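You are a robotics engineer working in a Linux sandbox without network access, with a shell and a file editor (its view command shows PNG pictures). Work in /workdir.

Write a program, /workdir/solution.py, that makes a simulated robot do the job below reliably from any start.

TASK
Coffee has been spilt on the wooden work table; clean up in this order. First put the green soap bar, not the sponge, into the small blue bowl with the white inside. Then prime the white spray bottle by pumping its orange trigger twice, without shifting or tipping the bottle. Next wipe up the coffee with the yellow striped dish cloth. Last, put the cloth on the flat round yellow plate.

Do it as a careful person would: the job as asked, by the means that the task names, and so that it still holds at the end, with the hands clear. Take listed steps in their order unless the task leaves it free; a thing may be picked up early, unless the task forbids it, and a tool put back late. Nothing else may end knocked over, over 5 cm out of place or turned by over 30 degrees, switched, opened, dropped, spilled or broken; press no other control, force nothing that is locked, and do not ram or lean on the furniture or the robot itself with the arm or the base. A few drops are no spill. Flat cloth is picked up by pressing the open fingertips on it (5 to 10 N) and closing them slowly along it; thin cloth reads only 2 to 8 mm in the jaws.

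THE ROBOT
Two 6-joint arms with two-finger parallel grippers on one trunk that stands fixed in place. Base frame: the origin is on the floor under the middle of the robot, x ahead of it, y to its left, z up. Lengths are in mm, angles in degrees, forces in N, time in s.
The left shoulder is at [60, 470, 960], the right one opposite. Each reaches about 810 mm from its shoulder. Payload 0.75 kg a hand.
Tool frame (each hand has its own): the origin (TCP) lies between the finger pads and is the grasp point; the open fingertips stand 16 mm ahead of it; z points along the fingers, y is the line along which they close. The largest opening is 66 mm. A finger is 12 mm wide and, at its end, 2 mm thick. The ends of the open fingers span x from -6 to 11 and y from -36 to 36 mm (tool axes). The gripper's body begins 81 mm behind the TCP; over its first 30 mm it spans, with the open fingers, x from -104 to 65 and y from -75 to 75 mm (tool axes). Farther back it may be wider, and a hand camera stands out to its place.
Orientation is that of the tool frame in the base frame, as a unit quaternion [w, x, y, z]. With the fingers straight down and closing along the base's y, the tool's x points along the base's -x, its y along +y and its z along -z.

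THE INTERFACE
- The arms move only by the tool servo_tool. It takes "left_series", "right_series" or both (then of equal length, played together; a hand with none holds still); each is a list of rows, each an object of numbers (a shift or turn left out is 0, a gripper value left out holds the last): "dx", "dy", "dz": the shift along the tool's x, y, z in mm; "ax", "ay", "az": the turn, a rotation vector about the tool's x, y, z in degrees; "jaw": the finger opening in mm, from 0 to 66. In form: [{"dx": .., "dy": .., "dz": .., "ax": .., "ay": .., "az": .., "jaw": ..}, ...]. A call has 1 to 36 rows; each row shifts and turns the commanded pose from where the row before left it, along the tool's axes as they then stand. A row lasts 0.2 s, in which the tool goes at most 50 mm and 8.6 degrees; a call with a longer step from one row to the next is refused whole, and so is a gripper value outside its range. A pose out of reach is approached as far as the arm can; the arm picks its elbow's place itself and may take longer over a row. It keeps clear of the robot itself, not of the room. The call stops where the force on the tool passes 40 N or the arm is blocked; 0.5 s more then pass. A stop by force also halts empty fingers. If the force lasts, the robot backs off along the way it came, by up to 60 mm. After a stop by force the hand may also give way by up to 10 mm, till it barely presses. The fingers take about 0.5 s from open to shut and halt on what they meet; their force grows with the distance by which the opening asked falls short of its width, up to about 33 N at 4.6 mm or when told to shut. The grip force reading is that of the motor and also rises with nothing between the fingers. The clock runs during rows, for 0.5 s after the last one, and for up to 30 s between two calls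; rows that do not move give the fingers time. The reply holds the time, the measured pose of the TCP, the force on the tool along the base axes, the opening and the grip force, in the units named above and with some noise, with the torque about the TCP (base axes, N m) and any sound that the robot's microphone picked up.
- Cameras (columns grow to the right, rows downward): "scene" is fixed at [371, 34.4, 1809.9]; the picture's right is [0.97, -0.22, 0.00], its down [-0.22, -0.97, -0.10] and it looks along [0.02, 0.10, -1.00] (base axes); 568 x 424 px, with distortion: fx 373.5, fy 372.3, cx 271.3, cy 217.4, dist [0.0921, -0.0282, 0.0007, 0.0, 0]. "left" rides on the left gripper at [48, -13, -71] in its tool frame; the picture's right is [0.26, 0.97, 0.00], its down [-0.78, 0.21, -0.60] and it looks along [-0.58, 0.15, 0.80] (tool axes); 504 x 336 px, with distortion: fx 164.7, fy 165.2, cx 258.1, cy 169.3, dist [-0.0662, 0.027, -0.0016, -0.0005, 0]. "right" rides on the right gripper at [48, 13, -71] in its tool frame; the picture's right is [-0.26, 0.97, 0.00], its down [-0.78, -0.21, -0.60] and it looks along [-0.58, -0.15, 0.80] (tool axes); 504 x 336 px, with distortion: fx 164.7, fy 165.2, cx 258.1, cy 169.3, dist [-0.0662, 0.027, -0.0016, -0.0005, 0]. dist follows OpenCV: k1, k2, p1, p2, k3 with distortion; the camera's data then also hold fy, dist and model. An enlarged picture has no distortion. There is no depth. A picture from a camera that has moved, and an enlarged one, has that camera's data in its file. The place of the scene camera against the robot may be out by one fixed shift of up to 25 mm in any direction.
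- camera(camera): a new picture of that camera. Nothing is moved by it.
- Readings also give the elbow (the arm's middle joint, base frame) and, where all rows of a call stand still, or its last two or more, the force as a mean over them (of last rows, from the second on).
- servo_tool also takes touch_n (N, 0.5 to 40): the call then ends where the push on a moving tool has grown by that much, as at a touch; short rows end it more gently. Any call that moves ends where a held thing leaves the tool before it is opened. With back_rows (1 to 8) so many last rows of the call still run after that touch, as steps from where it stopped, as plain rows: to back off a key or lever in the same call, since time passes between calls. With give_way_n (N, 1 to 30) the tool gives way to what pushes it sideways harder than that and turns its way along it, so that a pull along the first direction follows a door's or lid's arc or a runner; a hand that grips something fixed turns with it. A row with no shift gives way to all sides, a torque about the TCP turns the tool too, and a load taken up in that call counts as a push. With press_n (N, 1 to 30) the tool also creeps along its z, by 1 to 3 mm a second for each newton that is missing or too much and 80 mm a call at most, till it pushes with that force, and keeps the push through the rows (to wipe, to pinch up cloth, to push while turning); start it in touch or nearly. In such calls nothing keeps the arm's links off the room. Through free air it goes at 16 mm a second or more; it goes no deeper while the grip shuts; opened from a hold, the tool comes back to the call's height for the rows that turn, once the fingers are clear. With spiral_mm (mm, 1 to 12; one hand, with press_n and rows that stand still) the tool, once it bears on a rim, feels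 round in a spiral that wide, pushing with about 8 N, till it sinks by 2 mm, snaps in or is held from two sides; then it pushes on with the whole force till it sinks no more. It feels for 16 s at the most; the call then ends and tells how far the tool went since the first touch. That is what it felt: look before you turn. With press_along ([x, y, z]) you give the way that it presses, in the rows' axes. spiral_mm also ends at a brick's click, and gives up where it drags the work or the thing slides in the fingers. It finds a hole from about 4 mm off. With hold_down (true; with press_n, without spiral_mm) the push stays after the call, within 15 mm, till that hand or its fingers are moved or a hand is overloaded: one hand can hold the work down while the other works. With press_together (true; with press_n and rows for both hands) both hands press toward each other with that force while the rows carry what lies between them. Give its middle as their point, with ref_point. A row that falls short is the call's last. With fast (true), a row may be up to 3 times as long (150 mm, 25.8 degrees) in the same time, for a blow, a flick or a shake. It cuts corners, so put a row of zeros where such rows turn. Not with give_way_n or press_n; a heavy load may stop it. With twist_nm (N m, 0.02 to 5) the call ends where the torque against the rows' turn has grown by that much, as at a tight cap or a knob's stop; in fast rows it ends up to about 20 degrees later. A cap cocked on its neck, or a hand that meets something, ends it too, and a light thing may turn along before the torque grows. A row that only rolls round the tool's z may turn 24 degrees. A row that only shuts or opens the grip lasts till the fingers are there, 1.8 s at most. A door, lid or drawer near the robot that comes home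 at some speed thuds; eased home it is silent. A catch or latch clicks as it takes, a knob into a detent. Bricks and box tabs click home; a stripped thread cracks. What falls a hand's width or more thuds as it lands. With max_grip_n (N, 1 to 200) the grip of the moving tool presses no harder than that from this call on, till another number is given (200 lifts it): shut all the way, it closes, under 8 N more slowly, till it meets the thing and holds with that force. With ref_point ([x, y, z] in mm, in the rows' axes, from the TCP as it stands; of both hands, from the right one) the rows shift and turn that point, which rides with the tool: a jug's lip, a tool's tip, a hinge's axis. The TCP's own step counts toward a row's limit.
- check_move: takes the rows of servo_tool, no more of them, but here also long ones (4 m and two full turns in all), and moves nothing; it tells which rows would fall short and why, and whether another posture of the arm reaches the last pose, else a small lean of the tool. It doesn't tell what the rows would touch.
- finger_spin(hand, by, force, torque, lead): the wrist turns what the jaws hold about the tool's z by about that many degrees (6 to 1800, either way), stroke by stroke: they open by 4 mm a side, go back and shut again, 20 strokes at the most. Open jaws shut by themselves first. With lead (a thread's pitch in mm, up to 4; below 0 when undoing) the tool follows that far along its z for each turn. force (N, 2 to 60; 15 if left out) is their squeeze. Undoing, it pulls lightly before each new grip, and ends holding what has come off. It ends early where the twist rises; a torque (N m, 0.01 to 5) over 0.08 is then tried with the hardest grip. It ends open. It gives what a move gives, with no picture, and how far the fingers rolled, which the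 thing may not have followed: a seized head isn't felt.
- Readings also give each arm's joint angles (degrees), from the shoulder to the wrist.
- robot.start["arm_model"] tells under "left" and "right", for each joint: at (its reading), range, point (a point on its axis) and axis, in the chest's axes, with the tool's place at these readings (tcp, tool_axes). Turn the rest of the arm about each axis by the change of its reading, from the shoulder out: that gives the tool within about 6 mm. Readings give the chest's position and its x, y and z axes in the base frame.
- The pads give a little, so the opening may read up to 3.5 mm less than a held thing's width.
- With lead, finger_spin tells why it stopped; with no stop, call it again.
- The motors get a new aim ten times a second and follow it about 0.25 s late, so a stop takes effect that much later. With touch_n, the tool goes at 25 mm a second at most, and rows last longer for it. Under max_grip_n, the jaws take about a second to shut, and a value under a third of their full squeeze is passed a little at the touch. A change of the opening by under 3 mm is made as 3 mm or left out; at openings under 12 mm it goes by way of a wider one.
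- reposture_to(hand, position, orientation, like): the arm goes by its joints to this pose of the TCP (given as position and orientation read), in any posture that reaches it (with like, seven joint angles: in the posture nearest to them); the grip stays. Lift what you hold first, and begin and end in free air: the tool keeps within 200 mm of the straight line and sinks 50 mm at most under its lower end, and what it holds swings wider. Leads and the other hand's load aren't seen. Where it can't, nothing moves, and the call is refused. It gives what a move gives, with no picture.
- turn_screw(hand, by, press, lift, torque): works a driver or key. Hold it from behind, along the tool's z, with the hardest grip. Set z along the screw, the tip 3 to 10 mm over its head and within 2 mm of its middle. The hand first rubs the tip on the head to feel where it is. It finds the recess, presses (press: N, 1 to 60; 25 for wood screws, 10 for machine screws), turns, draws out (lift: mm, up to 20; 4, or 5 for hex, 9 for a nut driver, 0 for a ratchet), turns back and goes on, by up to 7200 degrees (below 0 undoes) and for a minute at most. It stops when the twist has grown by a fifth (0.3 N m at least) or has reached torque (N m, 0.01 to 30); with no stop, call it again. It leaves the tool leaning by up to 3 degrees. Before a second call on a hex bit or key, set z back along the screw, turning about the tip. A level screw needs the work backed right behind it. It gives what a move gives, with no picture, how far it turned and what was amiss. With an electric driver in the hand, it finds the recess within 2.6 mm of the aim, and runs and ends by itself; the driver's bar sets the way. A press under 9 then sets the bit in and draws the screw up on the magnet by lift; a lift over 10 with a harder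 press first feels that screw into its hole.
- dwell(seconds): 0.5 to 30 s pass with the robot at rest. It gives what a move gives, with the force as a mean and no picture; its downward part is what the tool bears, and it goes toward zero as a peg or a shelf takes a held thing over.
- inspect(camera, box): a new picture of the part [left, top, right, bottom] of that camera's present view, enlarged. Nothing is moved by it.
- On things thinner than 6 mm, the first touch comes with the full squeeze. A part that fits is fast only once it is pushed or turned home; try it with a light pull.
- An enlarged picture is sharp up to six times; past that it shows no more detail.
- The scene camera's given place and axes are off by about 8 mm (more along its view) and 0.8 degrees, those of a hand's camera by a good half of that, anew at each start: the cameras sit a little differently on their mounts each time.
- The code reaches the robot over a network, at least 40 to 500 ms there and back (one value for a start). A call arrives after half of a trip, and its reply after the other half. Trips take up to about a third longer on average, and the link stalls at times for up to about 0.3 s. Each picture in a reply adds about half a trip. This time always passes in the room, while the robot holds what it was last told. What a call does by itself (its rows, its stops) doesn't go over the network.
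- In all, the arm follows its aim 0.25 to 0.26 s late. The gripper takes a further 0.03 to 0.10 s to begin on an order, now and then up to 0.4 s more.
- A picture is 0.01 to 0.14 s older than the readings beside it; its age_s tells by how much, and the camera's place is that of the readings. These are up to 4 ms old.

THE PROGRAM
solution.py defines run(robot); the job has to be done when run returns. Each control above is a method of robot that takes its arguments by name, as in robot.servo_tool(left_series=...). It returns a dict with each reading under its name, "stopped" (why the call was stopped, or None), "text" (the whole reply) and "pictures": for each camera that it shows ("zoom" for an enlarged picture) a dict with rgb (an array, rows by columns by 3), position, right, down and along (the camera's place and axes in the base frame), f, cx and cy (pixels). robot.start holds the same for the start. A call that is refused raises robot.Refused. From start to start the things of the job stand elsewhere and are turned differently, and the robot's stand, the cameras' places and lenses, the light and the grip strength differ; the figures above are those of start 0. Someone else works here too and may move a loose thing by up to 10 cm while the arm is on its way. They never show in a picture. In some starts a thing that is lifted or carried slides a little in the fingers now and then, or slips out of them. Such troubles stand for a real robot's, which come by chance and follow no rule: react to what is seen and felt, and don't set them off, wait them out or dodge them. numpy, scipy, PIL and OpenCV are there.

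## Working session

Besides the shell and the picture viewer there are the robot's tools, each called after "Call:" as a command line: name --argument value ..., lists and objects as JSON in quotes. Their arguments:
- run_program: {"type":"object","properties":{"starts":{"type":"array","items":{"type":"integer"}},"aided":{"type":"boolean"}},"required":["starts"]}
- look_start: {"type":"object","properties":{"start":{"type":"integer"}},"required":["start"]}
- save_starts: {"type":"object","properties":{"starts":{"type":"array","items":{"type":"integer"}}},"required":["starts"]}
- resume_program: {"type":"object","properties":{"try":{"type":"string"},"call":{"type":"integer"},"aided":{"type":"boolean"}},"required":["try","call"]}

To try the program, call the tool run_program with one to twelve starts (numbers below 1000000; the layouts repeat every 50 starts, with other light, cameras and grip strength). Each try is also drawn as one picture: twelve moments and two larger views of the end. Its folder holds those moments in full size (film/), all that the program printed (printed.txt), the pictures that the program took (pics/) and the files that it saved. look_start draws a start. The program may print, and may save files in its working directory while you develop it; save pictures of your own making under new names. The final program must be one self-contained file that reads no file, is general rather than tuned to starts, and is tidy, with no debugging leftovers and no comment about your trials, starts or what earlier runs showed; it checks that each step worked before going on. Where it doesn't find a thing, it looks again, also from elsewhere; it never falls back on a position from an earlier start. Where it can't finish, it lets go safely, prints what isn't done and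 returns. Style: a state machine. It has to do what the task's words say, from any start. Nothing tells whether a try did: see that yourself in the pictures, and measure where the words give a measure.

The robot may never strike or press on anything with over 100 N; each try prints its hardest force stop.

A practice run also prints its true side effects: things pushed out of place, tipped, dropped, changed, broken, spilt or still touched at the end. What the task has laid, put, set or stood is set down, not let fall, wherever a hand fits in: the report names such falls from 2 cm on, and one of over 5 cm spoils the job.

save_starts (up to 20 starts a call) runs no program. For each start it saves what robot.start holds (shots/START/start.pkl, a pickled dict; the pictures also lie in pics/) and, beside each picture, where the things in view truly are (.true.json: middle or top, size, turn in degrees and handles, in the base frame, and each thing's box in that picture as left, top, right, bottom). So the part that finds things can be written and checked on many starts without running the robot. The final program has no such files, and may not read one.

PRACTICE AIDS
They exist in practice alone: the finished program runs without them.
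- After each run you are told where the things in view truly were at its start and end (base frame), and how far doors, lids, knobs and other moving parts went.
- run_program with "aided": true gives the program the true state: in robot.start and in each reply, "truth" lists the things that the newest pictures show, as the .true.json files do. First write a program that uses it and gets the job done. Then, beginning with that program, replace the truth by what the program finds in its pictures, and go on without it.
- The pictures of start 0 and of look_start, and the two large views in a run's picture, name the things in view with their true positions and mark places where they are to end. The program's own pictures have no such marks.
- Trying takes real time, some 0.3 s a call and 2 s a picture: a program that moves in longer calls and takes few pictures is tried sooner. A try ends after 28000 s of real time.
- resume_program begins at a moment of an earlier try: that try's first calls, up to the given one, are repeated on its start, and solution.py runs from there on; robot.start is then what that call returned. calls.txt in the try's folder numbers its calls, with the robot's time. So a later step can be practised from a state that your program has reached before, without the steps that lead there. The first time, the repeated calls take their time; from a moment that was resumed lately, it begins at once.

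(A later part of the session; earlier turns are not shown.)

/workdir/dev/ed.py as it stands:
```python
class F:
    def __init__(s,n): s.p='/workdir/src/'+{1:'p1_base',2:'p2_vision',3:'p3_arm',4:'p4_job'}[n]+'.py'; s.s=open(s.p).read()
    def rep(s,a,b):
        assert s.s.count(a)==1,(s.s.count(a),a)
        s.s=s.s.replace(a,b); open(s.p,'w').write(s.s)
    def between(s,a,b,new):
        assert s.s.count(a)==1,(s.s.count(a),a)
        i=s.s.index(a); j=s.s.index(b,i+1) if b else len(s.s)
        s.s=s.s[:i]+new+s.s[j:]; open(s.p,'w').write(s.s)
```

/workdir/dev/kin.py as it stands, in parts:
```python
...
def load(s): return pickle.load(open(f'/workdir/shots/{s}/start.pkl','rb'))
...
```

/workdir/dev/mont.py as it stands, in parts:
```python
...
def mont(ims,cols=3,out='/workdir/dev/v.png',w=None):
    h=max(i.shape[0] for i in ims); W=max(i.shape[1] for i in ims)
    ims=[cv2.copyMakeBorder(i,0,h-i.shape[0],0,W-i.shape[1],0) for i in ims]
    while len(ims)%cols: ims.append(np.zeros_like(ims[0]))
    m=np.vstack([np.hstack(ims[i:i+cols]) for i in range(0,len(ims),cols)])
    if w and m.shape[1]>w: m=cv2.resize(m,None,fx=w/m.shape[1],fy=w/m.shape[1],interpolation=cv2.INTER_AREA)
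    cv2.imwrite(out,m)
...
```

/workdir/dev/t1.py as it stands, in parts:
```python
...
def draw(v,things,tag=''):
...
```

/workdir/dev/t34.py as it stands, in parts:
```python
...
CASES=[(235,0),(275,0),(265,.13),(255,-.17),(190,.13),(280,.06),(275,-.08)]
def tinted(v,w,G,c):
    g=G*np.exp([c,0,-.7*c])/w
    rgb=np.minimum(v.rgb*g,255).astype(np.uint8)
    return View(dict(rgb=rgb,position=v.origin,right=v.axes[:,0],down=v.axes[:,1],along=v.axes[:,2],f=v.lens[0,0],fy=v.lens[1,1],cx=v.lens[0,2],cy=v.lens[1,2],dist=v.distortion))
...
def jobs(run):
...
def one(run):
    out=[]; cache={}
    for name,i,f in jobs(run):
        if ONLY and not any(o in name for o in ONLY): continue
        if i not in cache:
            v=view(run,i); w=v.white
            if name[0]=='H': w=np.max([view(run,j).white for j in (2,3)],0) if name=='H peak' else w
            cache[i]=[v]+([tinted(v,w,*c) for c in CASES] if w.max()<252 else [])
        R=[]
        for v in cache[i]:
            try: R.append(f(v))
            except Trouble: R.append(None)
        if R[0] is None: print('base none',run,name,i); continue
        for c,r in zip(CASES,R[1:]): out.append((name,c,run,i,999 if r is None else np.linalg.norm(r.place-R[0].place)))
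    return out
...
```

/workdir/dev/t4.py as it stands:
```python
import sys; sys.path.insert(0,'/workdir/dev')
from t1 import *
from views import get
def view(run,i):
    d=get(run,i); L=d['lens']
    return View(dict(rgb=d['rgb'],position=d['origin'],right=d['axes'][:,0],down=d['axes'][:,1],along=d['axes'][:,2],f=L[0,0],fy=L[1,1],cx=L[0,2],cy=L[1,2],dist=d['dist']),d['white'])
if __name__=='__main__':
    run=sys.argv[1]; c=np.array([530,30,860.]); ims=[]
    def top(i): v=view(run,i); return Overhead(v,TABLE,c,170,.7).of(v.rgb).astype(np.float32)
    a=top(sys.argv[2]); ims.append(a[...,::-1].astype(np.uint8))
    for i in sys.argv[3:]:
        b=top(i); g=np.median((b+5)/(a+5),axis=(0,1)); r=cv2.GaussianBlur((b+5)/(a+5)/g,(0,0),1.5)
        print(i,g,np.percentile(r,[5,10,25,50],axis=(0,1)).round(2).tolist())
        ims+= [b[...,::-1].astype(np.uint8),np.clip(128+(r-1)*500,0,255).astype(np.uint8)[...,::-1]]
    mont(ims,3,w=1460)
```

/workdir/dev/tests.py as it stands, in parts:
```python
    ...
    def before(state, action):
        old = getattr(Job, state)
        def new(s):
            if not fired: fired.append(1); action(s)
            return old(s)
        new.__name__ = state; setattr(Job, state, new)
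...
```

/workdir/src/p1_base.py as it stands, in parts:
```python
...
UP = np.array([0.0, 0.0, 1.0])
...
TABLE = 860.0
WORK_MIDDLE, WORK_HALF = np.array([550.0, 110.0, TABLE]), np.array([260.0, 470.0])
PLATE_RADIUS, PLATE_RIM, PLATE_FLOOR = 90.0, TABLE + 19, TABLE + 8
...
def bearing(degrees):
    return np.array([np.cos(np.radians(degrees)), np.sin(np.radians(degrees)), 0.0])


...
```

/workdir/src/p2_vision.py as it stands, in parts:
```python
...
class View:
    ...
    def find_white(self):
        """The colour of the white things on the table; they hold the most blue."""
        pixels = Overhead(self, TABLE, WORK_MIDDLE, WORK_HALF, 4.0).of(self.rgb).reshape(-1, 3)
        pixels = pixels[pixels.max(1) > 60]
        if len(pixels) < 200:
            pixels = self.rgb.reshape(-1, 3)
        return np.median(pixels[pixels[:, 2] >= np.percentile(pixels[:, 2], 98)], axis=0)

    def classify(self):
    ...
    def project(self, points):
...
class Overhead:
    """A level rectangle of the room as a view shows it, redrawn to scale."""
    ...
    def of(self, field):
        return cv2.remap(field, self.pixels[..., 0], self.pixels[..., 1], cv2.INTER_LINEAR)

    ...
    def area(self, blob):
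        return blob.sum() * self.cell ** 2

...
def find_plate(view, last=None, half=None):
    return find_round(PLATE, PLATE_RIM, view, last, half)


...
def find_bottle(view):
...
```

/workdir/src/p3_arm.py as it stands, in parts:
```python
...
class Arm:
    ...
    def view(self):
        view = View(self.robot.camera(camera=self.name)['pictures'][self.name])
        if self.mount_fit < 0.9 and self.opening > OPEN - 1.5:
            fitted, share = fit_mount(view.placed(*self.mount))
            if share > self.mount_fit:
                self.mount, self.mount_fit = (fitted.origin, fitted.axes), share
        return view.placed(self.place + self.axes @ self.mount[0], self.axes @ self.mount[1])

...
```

View /workdir/dev/v.png

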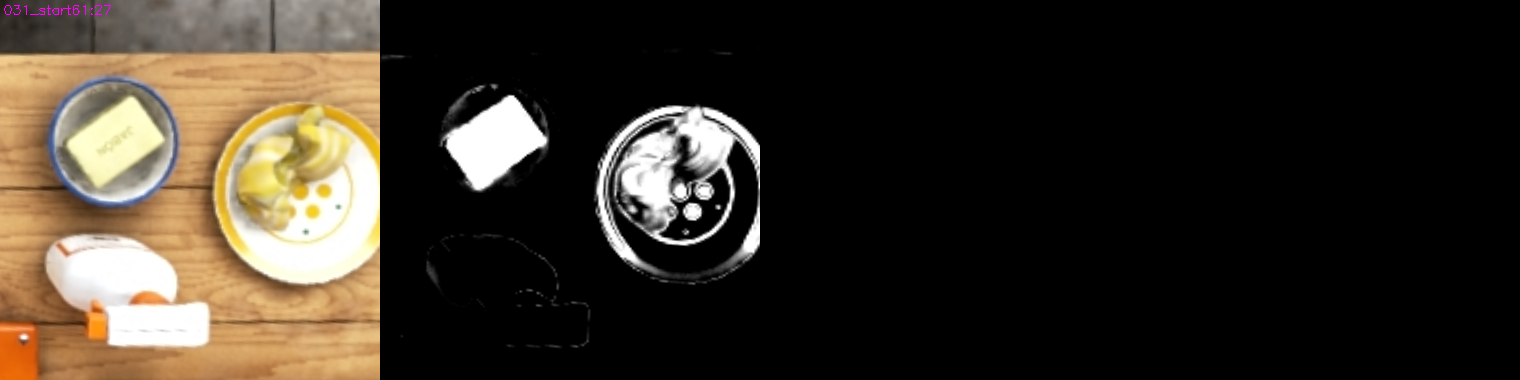

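```bash
cd /workdir && python3 - <<'E'
import sys; sys.path.insert(0,'dev')
from ed import F
f=F(2)
f.rep('''        """The colour of the white things on the table; they hold the most blue."""
''','''        """The colour of the white things, which hold the most blue; where they are overexposed, the wood tells."""
''')
f.rep('''        return np.median(pixels[pixels[:, 2] >= np.percentile(pixels[:, 2], 98)], axis=0)
''','''        white = np.median(pixels[pixels[:, 2] >= np.percentile(pixels[:, 2], 98)], axis=0)
        brown = pixels[(pixels[:, 0] > 1.6 * pixels[:, 2]) & (pixels[:, 0] > 100)]
        if len(brown) < 100:
            return white
        light = np.median(brown, axis=0) / WOOD_ALBEDO
        gain = max(white[1] / light[1], white[1] > 250)
        return np.where(white > 250, np.maximum(white, gain * light), white)
''')
f.rep('''    blobs = [blob for blob in top.blobs(smooth > 0.48, 5, 30)
''','''    lobes = sum(top.blobs(smooth > 0.48, 5, 30), np.zeros_like(yellow))
    blobs = [blob for blob in top.blobs(lobes, 20, 1)
''')
f.rep("top.area(blob) > 4500 and","top.area(blob) > 3800 and")
f.rep('''    covered = top.of(before.colours['wood'] * now.colours['yellow']) > 0.4
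''','''    covered = top.of(before.colours['wood'] * (now.colours['yellow'] - before.colours['cloth'])) > 0.4
''')
f=F(1)
f.rep('''PLATE_RADIUS, PLATE_RIM''','''WOOD_ALBEDO = np.array([0.78, 0.575, 0.35])  # as a share of white
PLATE_RADIUS, PLATE_RIM''')
E
sed -i 's/cache\[i\]=\[v\]+/v0=v; v=tinted(v,np.ones(3),1,0) if name[0]=="H" or w.max()>250 else v; cache[i]=[v]+/' dev/t34.py
time timeout 570 python3 dev/t34.py cloth soap spill peak head "H bowl"; python3 - <<'E'
import pickle
O=pickle.load(open('/workdir/dev/aug.pkl','rb'))
print([(o[2][-2:],o[3],round(o[4])) for o in O if o[0]=='H peak' and o[1]==(235,0) and o[4]>1.5])
for n in ('S soap','E soap','H soap','E cloth'): print(n,[(o[1],o[2][-2:],o[3],round(o[4])) for o in O if o[0]==n and o[4]>(5 if 'soap' in n else 20)][:12])
E
```

```text
          (235, 0)       (275, 0)       (265, 0.13)    (255, -0.17)   (190, 0.13)    (280, 0.06)    (275, -0.08)  
S cloth    0/19   0.3     0/19   1.0     0/19 503.3     0/19   1.5     0/19   0.2     0/19  13.5     3/19   1.0    
S spill    0/19   0.2     0/19   0.3     0/19   0.3     0/19   0.3     0/19   0.3     0/19   0.3     0/19   0.2    
S soap     0/19   0.6     3/19  15.1     7/19 495.8     8/19  16.4     0/19   0.5     8/19 430.6     3/19  26.7    
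E cloth    0/19   2.0     1/19  13.8     0/19  32.6     0/19  17.7     0/19   4.1     0/19  16.1     5/19  15.7    
E soap     0/19   1.3     4/19  16.0     5/19  19.7     4/19  17.2     0/19   0.7     4/19  18.3     4/19  15.5    
H soap     0/37   0.5     0/37   4.3     0/37   8.3     0/37   3.4     0/37   2.5     0/37   6.5     0/37   4.3    
H bowl     0/22   0.0     0/22   1.4     0/22   2.2     0/22   2.2     0/22   1.0     0/22   1.4     0/22   2.2    
H head     0/30   0.7     2/30   2.7     6/30   6.6     0/30   1.6     0/30   1.6     6/30   2.7     0/30   2.1    
H peak     0/51   1.4     2/51   8.8     0/51  18.1     0/51   8.4     0/51   1.5     0/51  12.7     3/51  24.0    
[]
S soap [((265, 0.13), '13', 1, 271), ((265, 0.13), '16', 1, 458), ((265, 0.13), '20', 1, 999), ((275, 0), '73', 1, 15), ((265, 0.13), '73', 1, 269), ((280, 0.06), '73', 1, 999), ((265, 0.13), '74', 1, 999), ((255, -0.17), '76', 1, 999), ((255, -0.17), '77', 1, 999), ((280, 0.06), '77', 1, 999), ((275, -0.08), '77', 1, 999), ((265, 0.13), '79', 1, 999)]
E soap [((265, 0.13), '13', 29, 6), ((255, -0.17), '13', 29, 7), ((265, 0.13), '16', 24, 16), ((255, -0.17), '16', 24, 17), ((280, 0.06), '16', 24, 17), ((255, -0.17), '20', 24, 11), ((280, 0.06), '20', 24, 16), ((275, -0.08), '20', 24, 11), ((275, 0), '74', 24, 8), ((275, -0.08), '74', 24, 8), ((265, 0.13), '76', 24, 999), ((255, -0.17), '76', 24, 999)]
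H soap [((265, 0.13), '13', 5, 8), ((265, 0.13), '16', 5, 8), ((265, 0.13), '73', 5, 8), ((280, 0.06), '83', 5, 7)]
E cloth [((265, 0.13), '73', 24, 33), ((275, -0.08), '77', 24, 999), ((275, -0.08), '54', 24, 999), ((275, 0), '55', 25, 999), ((275, -0.08), '58', 25, 999), ((265, 0.13), '62', 25, 30), ((275, -0.08), '65', 25, 999), ((275, -0.08), '78', 25, 999), ((265, 0.13), '83', 36, 25)]
real	1m6.036s
user	2m4.022s
sys	0m2.422s
```

```bash
cd /workdir && cat > dev/t36.py <<'E'
import sys; sys.path.insert(0,'/workdir/dev')
A=sys.argv[1:]; sys.argv=sys.argv[:1]
from t34 import *
ims=[]
for a in A:
    r,i,G,c=a.split(','); run=glob.glob(f'/workdir/runs/0[23][81]_start{r}')[0].split('/')[-1]
    v0=view(run,i); v=tinted(v0,v0.white,float(G),float(c)); p=find_plate(view(run,1))
    top=Overhead(v,880,p.place-[20,100,0],(130,200),1.3); im=top.of(v.rgb)[...,::-1].copy()
    cv2.putText(im,a,(3,14),0,.45,(255,0,255),1); ims+=[im]+[cv2.cvtColor((top.of(v.colours[k])*255).astype(np.uint8),cv2.COLOR_GRAY2BGR) for k in ('soap','cloth','yellow','white')]
    print(a,v.white,float(G)*np.exp([float(c),0,-.7*float(c)]))
mont(ims,5,w=1500)
E
python3 dev/t36.py 73,1,275,0 76,1,255,-.17 20,1,265,.13 77,1,280,.06 54,24,275,-.08
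```

```text
73,1,275,0 [268.4 255.  255. ] [275. 275. 275.]
76,1,255,-.17 [209. 247. 255.] [215.1 255.  287.2]
20,1,265,.13 [300.  259.1 242. ] [301.8 265.  241.9]
77,1,280,.06 [305.1 295.7 271.4] [297.3 280.  268.5]
54,24,275,-.08 [248.  278.3 285.7] [253.9 275.  290.8]
```

View /workdir/dev/v.png

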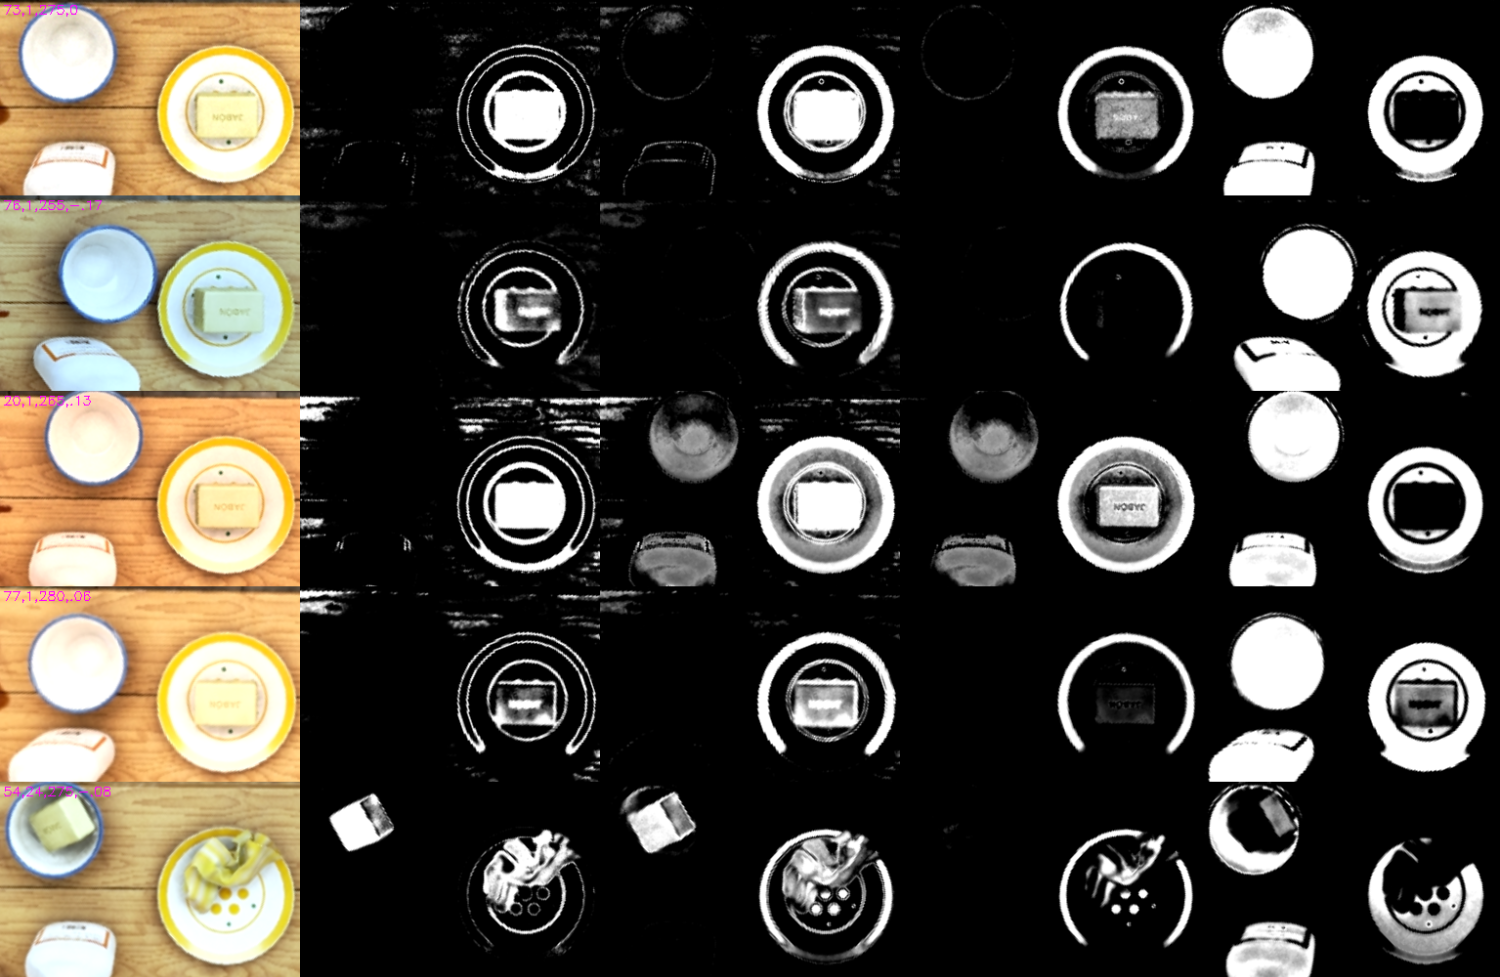

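```bash
cd /workdir && python3 - <<'E'
import sys; sys.path.insert(0,'dev')
from ed import F
f=F(2)
f.between('''    def find_white(self):''','''    def classify(self):''','''    def find_white(self):
        """The colour of the white things; where it is overexposed, their shaded parts and the wood tell it."""
        def bluest(pixels):
            return np.median(pixels[pixels[:, 2] >= np.percentile(pixels[:, 2], 99)], axis=0)

        pixels = Overhead(self, TABLE, WORK_MIDDLE, WORK_HALF, 4.0).of(self.rgb).reshape(-1, 3)
        pixels = pixels[pixels.max(1) > 60]
        if len(pixels) < 200:
            pixels = self.rgb.reshape(-1, 3)
        white = np.median(pixels[pixels[:, 2] >= np.percentile(pixels[:, 2], 98)], axis=0)
        pixels = pixels[pixels.max(1) < CLIPPED]
        brown = pixels[(pixels[:, 0] > 1.6 * pixels[:, 2]) & (pixels[:, 0] > 100)]
        if len(brown) < 100:
            return white
        tints = [bluest(pixels) / SHADE_TINT, np.median(brown, axis=0) / WOOD_TINT]
        light = np.min([tint * (white / tint).max() for tint in tints], axis=0)
        return np.where(white < CLIPPED, white, light)

''')
f.rep('''        redder, yellower = np.log(red / green), np.log(green / blue)
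''','''        green = np.where(self.rgb[..., 1] < CLIPPED, green, np.maximum(green, blue))
        red = np.where(self.rgb[..., 0] < CLIPPED, red, np.maximum(red, green))
        redder, yellower = np.log(red / green), np.log(green / blue)
''')
f=F(1)
f.rep('''WOOD_ALBEDO = np.array([0.78, 0.575, 0.35])  # as a share of white
''','')
f.rep('''MOST_TRIES = 12''','''# The pictures.
CLIPPED = 251
WOOD_TINT, SHADE_TINT = np.array([1.36, 1.0, 0.61]), np.array([1.025, 1.0, 0.965])  # against white

MOST_TRIES = 12''')
E
cat >> dev/t34.py <<'E'
    for n in ('S soap','E soap','H soap','E cloth','S cloth','H head','H peak'): print(n,[(o[1],o[2][-2:],o[3],round(o[4])) for o in O if o[0]==n and o[4]>(20 if 'cloth' in n else 6)][:6])
E
time timeout 570 python3 dev/t34.py cloth soap spill peak head "H bowl"
```

```text
          (235, 0)       (275, 0)       (265, 0.13)    (255, -0.17)   (190, 0.13)    (280, 0.06)    (275, -0.08)  
S cloth    0/19   0.3     0/19   1.0     0/19  42.6     0/19   1.5     0/19   0.2     0/19  41.9     0/19   1.1    
S spill    0/19   0.2     0/19   0.4     0/19   0.3     0/19   0.3     0/19   0.3     0/19   0.3     0/19   0.3    
S soap     0/19   0.6     0/19   1.5     0/19   0.7     8/19  18.4     0/19   0.5     0/19  14.9     0/19  14.0    
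E cloth    0/19   2.0     0/19  11.2     0/19   6.5     0/19  17.7     0/19   4.1     0/19   6.6     0/19  10.3    
E soap     0/19   1.3     0/19  16.1     0/19  18.6     5/19  19.2     0/19   0.7     1/19  16.6     0/19  16.9    
H soap     0/37   0.5     0/37   2.5     1/37  12.0     0/37   3.4     0/37   2.5     0/37   8.5     0/37   8.1    
H bowl     0/22   0.0     0/22   1.0     0/22   1.4     0/22   2.2     0/22   1.0     0/22   1.4     0/22   2.2    
H head     0/30   0.7     0/30   1.2     2/30   2.8     0/30   1.6     0/30   1.6     0/30   2.8     0/30   2.1    
H peak     0/51   1.4     0/51  18.7     0/51   3.4     0/51  18.2     0/51   1.5     0/51  18.7     0/51  13.5    
S soap [((255, -0.17), '76', 1, 999), ((255, -0.17), '77', 1, 999), ((255, -0.17), '81', 1, 999), ((255, -0.17), '54', 1, 999), ((255, -0.17), '55', 1, 999), ((255, -0.17), '58', 1, 999)]
E soap [((255, -0.17), '13', 29, 9), ((255, -0.17), '16', 24, 17), ((255, -0.17), '20', 24, 999), ((275, -0.08), '73', 24, 17), ((255, -0.17), '76', 24, 999), ((255, -0.17), '77', 24, 999)]
H soap [((265, 0.13), '13', 5, 999), ((265, 0.13), '16', 5, 8), ((265, 0.13), '20', 5, 7), ((265, 0.13), '73', 5, 8), ((275, -0.08), '74', 2, 7), ((265, 0.13), '76', 5, 8)]
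E cloth []
S cloth [((265, 0.13), '65', 1, 43), ((280, 0.06), '65', 1, 42)]
H head [((265, 0.13), '77', 8, 999), ((265, 0.13), '51', 8, 999)]
H peak [((275, 0), '20', 19, 19), ((255, -0.17), '20', 19, 18), ((280, 0.06), '20', 19, 19), ((255, -0.17), '77', 20, 7), ((275, -0.08), '77', 20, 13)]
real	1m1.613s
user	1m57.571s
sys	0m2.159s
```

```bash
cd /workdir && cat > dev/t37.py <<'E'
import sys; sys.path.insert(0,'/workdir/dev')
from t34 import *
ims=[]
for run in ('028_start77','031_start51','031_start65','028_start13'):
    for name,i,f in jobs(run):
        if name!='H head': continue
        v0=view(run,i); out=[]
        for c in [None]+CASES:
            v=tinted(v0,v0.white,*c) if c else v0; SC.clear()
            try: f(v)
            except Trouble: pass
            out.append(SC[-1])
            if c in(None,(265,.13)) and i==8 and len(ims)<8: ims+=[v.rgb[...,::-1].copy(),cv2.cvtColor((v.colours['orange']*255).astype(np.uint8),cv2.COLOR_GRAY2BGR)]
        print(run,i,v0.white,out)
mont(ims,4,w=1600)
E
python3 dev/t37.py
```

```text
028_start77 8 [225. 220. 213.] [0.59, 0.6, 0.6, 0.47, 0.59, 0.59, 0.49, 0.59]
031_start51 8 [243. 243. 234.] [0.62, 0.62, 0.61, 0.47, 0.62, 0.62, 0.49, 0.62]
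031_start51 11 [231. 230. 220.] [0.68, 0.68, 0.68, 0.61, 0.68, 0.68, 0.6, 0.68]
031_start65 8 [255. 255. 255.] [0.76, 0.76, 0.72, 0.64, 0.74, 0.75, 0.67, 0.73]
031_start65 11 [243. 240. 228.] [0.76, 0.76, 0.76, 0.75, 0.76, 0.76, 0.76, 0.76]
028_start13 13 [249. 241. 229.] [0.72, 0.72, 0.73, 0.72, 0.71, 0.71, 0.73, 0.71]
```

View /workdir/dev/v.png

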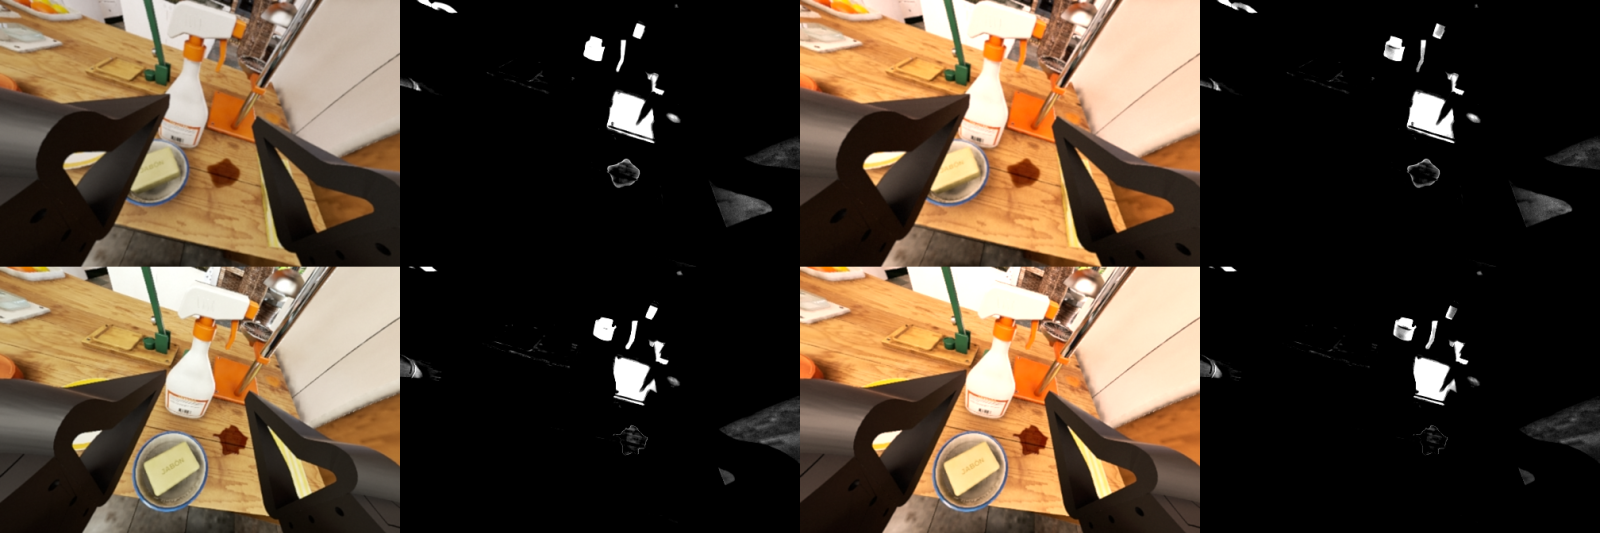

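```bash
cd /workdir && python3 - <<'E'
import sys; sys.path.insert(0,'dev')
from ed import F
f=F(2)
f.rep('''red, np.maximum(red, green))''','''red, np.maximum(red, green).clip(0.93))''')
E
timeout 570 python3 dev/t34.py | cut -c1-200;  for d in runs/02[3-9]* runs/03*; do grep -s "find_head" $d/log.txt | head -1 | grep -o '\[0\.[0-9]*\]$'; done | sort | uniq -c | tr '\n' ' '
```

```text
      1 [0.44]       4 [0.58]       4 [0.59]       2 [0.61]       5 [0.62]       1 [0.63]       6 [0.64]       1 [0.65]       5 [0.66]      10 [0.67]       3 [0.68]       2 [0.69]       2 [0.6]       3 [0.71]       1 [0.72]       2 [0.73]       3 [0.74]       1 [0.75]       2 [0.7] multiprocessing.pool.RemoteTraceback: 
"""
Traceback (most recent call last):
  File "/workdir/dev/t34.py", line 40, in one
    try: R.append(f(v))
                  ~^^^
  File "/workdir/dev/t34.py", line 18, in <lambda>
    J+=[('E cloth',sv[-1],find_cloth),('E soap',sv[-1],lambda v:find_soap(v,900,b,70)),('E plate',sv[-1],lambda v:find_plate(v,p)),('E bowl',sv[-1],lambda v:find_bowl(v,b))]
                                                                                                                  ~~~~~~~~~~^^^^^
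  File "<string>", line 385, in find_plate
  File "<string>", line 377, in find_round
ValueError: The truth value of an array with more than one element is ambiguous. Use a.any() or a.all()
"""

The above exception was the direct cause of the following exception:

Traceback (most recent call last):
  File "/workdir/dev/t34.py", line 50, in <module>
    O=sum(Pool(2).map(one,runs,1),[]); pickle.dump(O,open('/workdir/dev/aug.pkl','wb'))
          ~~~~~~~~~~~^^^^^^^^^^^^
ValueError: The truth value of an array with more than one element is ambiguous. Use a.any() or a.all()
```

```bash
cd /workdir && sed -i "s/lambda v:find_plate(v,p))/lambda v,p=p:find_plate(v,p))/" dev/t34.py && timeout 575 python3 dev/t34.py | cut -c1-200
```

```text
          (235, 0)       (275, 0)       (265, 0.13)    (255, -0.17)   (190, 0.13)    (280, 0.06)    (275, -0.08)  
S plate    0/19   1.4     0/19   2.2     0/19   4.5     0/19   1.0     0/19   1.0     0/19   4.1     0/19   1.4    
S bowl     0/19   0.0     0/19   1.0     0/19   1.0     0/19   1.0     0/19   0.0     0/19   1.0     0/19   1.0    
S bottle   0/19   0.7     0/19  32.0     0/19  32.0     0/19   5.7     0/19   0.7     0/19  32.0     0/19   4.1    
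S cloth    0/19   0.3     0/19   1.0     0/19  11.3     0/19   1.5     0/19   0.2     0/19   7.0     0/19   1.1    
S spill    0/19   0.2     0/19   0.4     0/19   0.3     0/19   0.3     0/19   0.3     0/19   0.3     0/19   0.3    
S soap     0/19   0.6     0/19   1.5     0/19   1.1     8/19  18.4     0/19   0.5     0/19  14.9     0/19  14.0    
E cloth    0/19   2.0     0/19  11.2     3/19  37.2     0/19  17.7     0/19   4.1     0/19   5.5     0/19  10.3    
E soap     0/19   1.3     0/19  16.1     0/19  17.2     5/19  19.2     0/19   0.7     2/19  16.6     0/19  16.9    
E plate    0/19   1.4     0/19   1.4     0/19   2.2     0/19   1.0     0/19   0.0     0/19   1.4     0/19   1.4    
E bowl     0/19   0.0     0/19   1.0     0/19   1.0     0/19   1.0     0/19   1.0     0/19   1.0     0/19   1.4    
H soap     0/37   0.5     0/37   2.5     1/37  12.0     0/37   3.4     0/37   2.5     0/37   8.5     0/37   8.1    
H bowl     0/22   0.0     0/22   1.0     0/22   1.4     0/22   2.2     0/22   1.0     0/22   1.4     0/22   2.2    
H head     0/30   0.7     0/30   1.2     0/30   1.2     0/30   1.6     0/30   1.6     0/30   2.8     0/30   2.1    
H peak     0/51   1.4     0/51  18.7     0/51  18.6     0/51  18.2     0/51   1.5     0/51  18.7     0/51  13.5    
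S soap [((255, -0.17), '76', 1, 999), ((255, -0.17), '77', 1, 999), ((255, -0.17), '81', 1, 999), ((255, -0.17), '54', 1, 999), ((255, -0.17), '55', 1, 999), ((255, -0.17), '58', 1, 999)]
E soap [((255, -0.17), '13', 29, 9), ((255, -0.17), '16', 24, 17), ((255, -0.17), '20', 24, 999), ((275, -0.08), '73', 24, 17), ((255, -0.17), '76', 24, 999), ((255, -0.17), '77', 24, 999)]
H soap [((265, 0.13), '13', 5, 999), ((265, 0.13), '16', 5, 8), ((265, 0.13), '20', 5, 7), ((265, 0.13), '73', 5, 8), ((275, -0.08), '74', 2, 7), ((265, 0.13), '76', 5, 8)]
E cloth [((265, 0.13), '74', 24, 37), ((265, 0.13), '55', 25, 999), ((265, 0.13), '58', 25, 999), ((265, 0.13), '59', 31, 999)]
S cloth []
H head []
H peak [((275, 0), '20', 19, 19), ((265, 0.13), '20', 19, 19), ((255, -0.17), '20', 19, 18), ((280, 0.06), '20', 19, 19), ((255, -0.17), '77', 20, 7), ((275, -0.08), '77', 20, 13)]
```

```bash
cd /workdir && python3 - <<'E'
import pickle
O=pickle.load(open('/workdir/dev/aug.pkl','rb'))
print([(o[1],o[2],o[3],round(o[4])) for o in O if o[0]=='S bottle' and o[4]>3])
E
cat > dev/t38.py <<'E'
import sys; sys.path.insert(0,'/workdir/dev')
A=sys.argv[1:]; sys.argv=sys.argv[:1]
from t34 import *
ims=[]
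for a in A:
    r,i,G,c=a.split(','); run=glob.glob(f'/workdir/runs/0[23][81]_start{r}')[0].split('/')[-1]
    v0=view(run,i); u=v0.project(find_bottle(v0).place+200*UP).astype(int)
    for v in (v0,tinted(v0,v0.white,float(G),float(c))):
        SC.clear(); b=find_bottle(v); print(a,v.white,b,sorted(SC[:18])[-4:],SC[18:])
        cut=lambda im: cv2.resize(im[u[1]-50:u[1]+50,u[0]-60:u[0]+60],None,fx=3,fy=3,interpolation=cv2.INTER_CUBIC)
        ims+=[cut(draw(v,dict(bottle=b))),cut(cv2.cvtColor((v.colours['white']*255).astype(np.uint8),cv2.COLOR_GRAY2BGR))]
mont(ims,4,w=1440)
E
```

```text
[((275, 0), '028_start13', 1, 3), ((280, 0.06), '028_start13', 1, 3), ((275, -0.08), '028_start13', 1, 3), ((280, 0.06), '028_start16', 1, 7), ((275, 0), '028_start77', 1, 32), ((265, 0.13), '028_start77', 1, 32), ((280, 0.06), '028_start77', 1, 32), ((275, -0.08), '028_start77', 1, 4), ((280, 0.06), '028_start81', 1, 12), ((275, 0), '031_start58', 1, 5), ((265, 0.13), '031_start58', 1, 4), ((255, -0.17), '031_start58', 1, 4), ((275, 0), '031_start65', 1, 9), ((265, 0.13), '031_start65', 1, 9), ((280, 0.06), '031_start65', 1, 9), ((275, 0), '031_start78', 1, 7), ((265, 0.13), '031_start78', 1, 6), ((255, -0.17), '031_start78', 1, 6)]
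```

```bash
cd /workdir && python3 dev/t38.py 77,1,275,0 81,1,280,.06 65,1,275,0 78,1,275,0
```

```text
77,1,275,0 [228. 227. 221.] Thing(place=array([603., 102., 860.]), yaw=np.float64(277.0)) [0.73, 0.74, 0.74, 0.76] [0.56]
77,1,275,0 [256.1 255.  255. ] Thing(place=array([602., 134., 860.]), yaw=np.float64(270.0)) [0.72, 0.72, 0.74, 0.75] [0.46]
81,1,280,.06 [230. 229. 226.] Thing(place=array([602.5, 135. , 860. ]), yaw=np.float64(271.0)) [0.72, 0.81, 0.84, 0.84] [0.49]
81,1,280,.06 [286.9 266.5 255. ] Thing(place=array([591. , 134.5, 860. ]), yaw=np.float64(276.0)) [0.73, 0.79, 0.81, 0.82] [0.49]
65,1,275,0 [246. 234. 221.] Thing(place=array([542.5, 176. , 860. ]), yaw=np.float64(270.0)) [0.58, 0.68, 0.78, 0.8] [0.56]
65,1,275,0 [260.1 256.9 255. ] Thing(place=array([542. , 167.5, 860. ]), yaw=np.float64(272.0)) [0.58, 0.68, 0.74, 0.75] [0.52]
78,1,275,0 [241. 240. 233.] Thing(place=array([529.,  88., 860.]), yaw=np.float64(269.0)) [0.7, 0.79, 0.79, 0.8] [0.56]
78,1,275,0 [263.2 259.3 255. ] Thing(place=array([522.5,  85.5, 860. ]), yaw=np.float64(281.0)) [0.71, 0.75, 0.78, 0.79] [0.52]
```

View /workdir/dev/v.png

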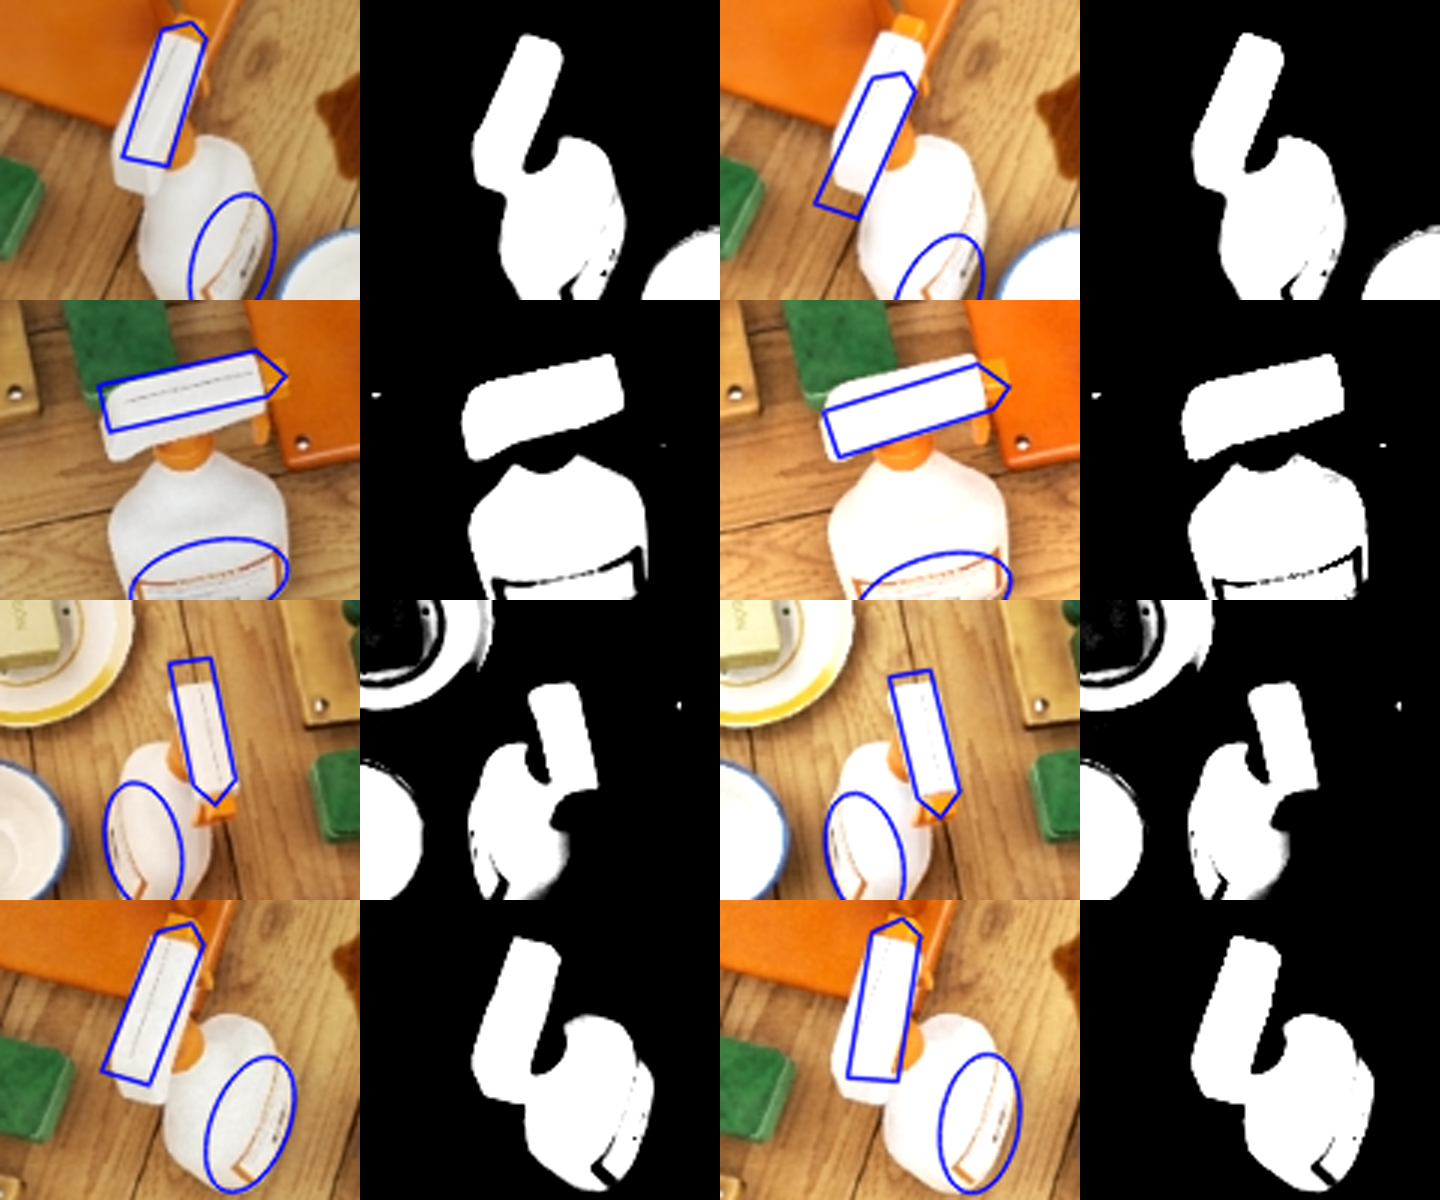

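```bash
cd /workdir && python3 - <<'E'
import pickle,numpy as np
R=pickle.load(open('/workdir/dev/all.pkl','rb'))
B=np.array([F['bottle'] for s,w,sc,F in R if F['bottle']]); print(len(B),[np.percentile(B[:,j],[0,2,10,50,90,98,100]).tolist() for j in range(3)])
E
cat > dev/t39.py <<'E'
import sys; sys.path.insert(0,'/workdir/dev')
from t34 import *
ims=[]
for run in ('028_start77','031_start51','031_start65','031_start87'):
    name,i,f=[j for j in jobs(run) if j[0]=='H head'][0]
    v=view(run,i); h=f(v)
    X,Z=np.meshgrid(np.arange(-60,75,.2),np.arange(80,-20,-.2))
    P=h.place+X[...,None]*bearing(270)+Z[...,None]*UP-11*bearing(0)
    u=v.project(P).astype(np.float32); im=cv2.remap(v.rgb,u[...,0],u[...,1],cv2.INTER_CUBIC)[...,::-1].copy()
    for x in range(-60,75,10):
        for z in range(-20,81,10): cv2.circle(im,(int((x+60)*5),int((80-z)*5)),3 if x==0 or z==0 else 1,(255,0,0),-1)
    ims.append(im); print(run,h,v.origin)
mont(ims,2,w=1350)
E
python3 dev/t39.py; grep -o '"name": "spray bottle"[^}]*' shots/1/pics/*.true.json | head -3
```

```text
180 [[-12.0, -8.42, -5.0, 0.0, 6.0, 8.0, 12.0], [-18.0, -10.0, -7.0, -2.0, 3.0999999999999943, 6.4199999999999875, 13.0], [266.0, 268.0, 269.0, 271.0, 273.0, 277.41999999999996, 281.0]]
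028_start77 Thing(place=array([ 618. ,  105. , 1070.8]), yaw=np.float64(277.0)) [ 391.2   73.1 1150.5]
031_start51 Thing(place=array([ 654.5,  183.5, 1067.5]), yaw=np.float64(273.0)) [ 448.4  178.4 1166.9]
031_start65 Thing(place=array([ 549.5,  168.5, 1065.5]), yaw=np.float64(270.0)) [ 335.   160.8 1170.9]
031_start87 Thing(place=array([ 626.5,  164.5, 1068. ]), yaw=np.float64(271.0)) [ 409.3  142.4 1159.5]
```

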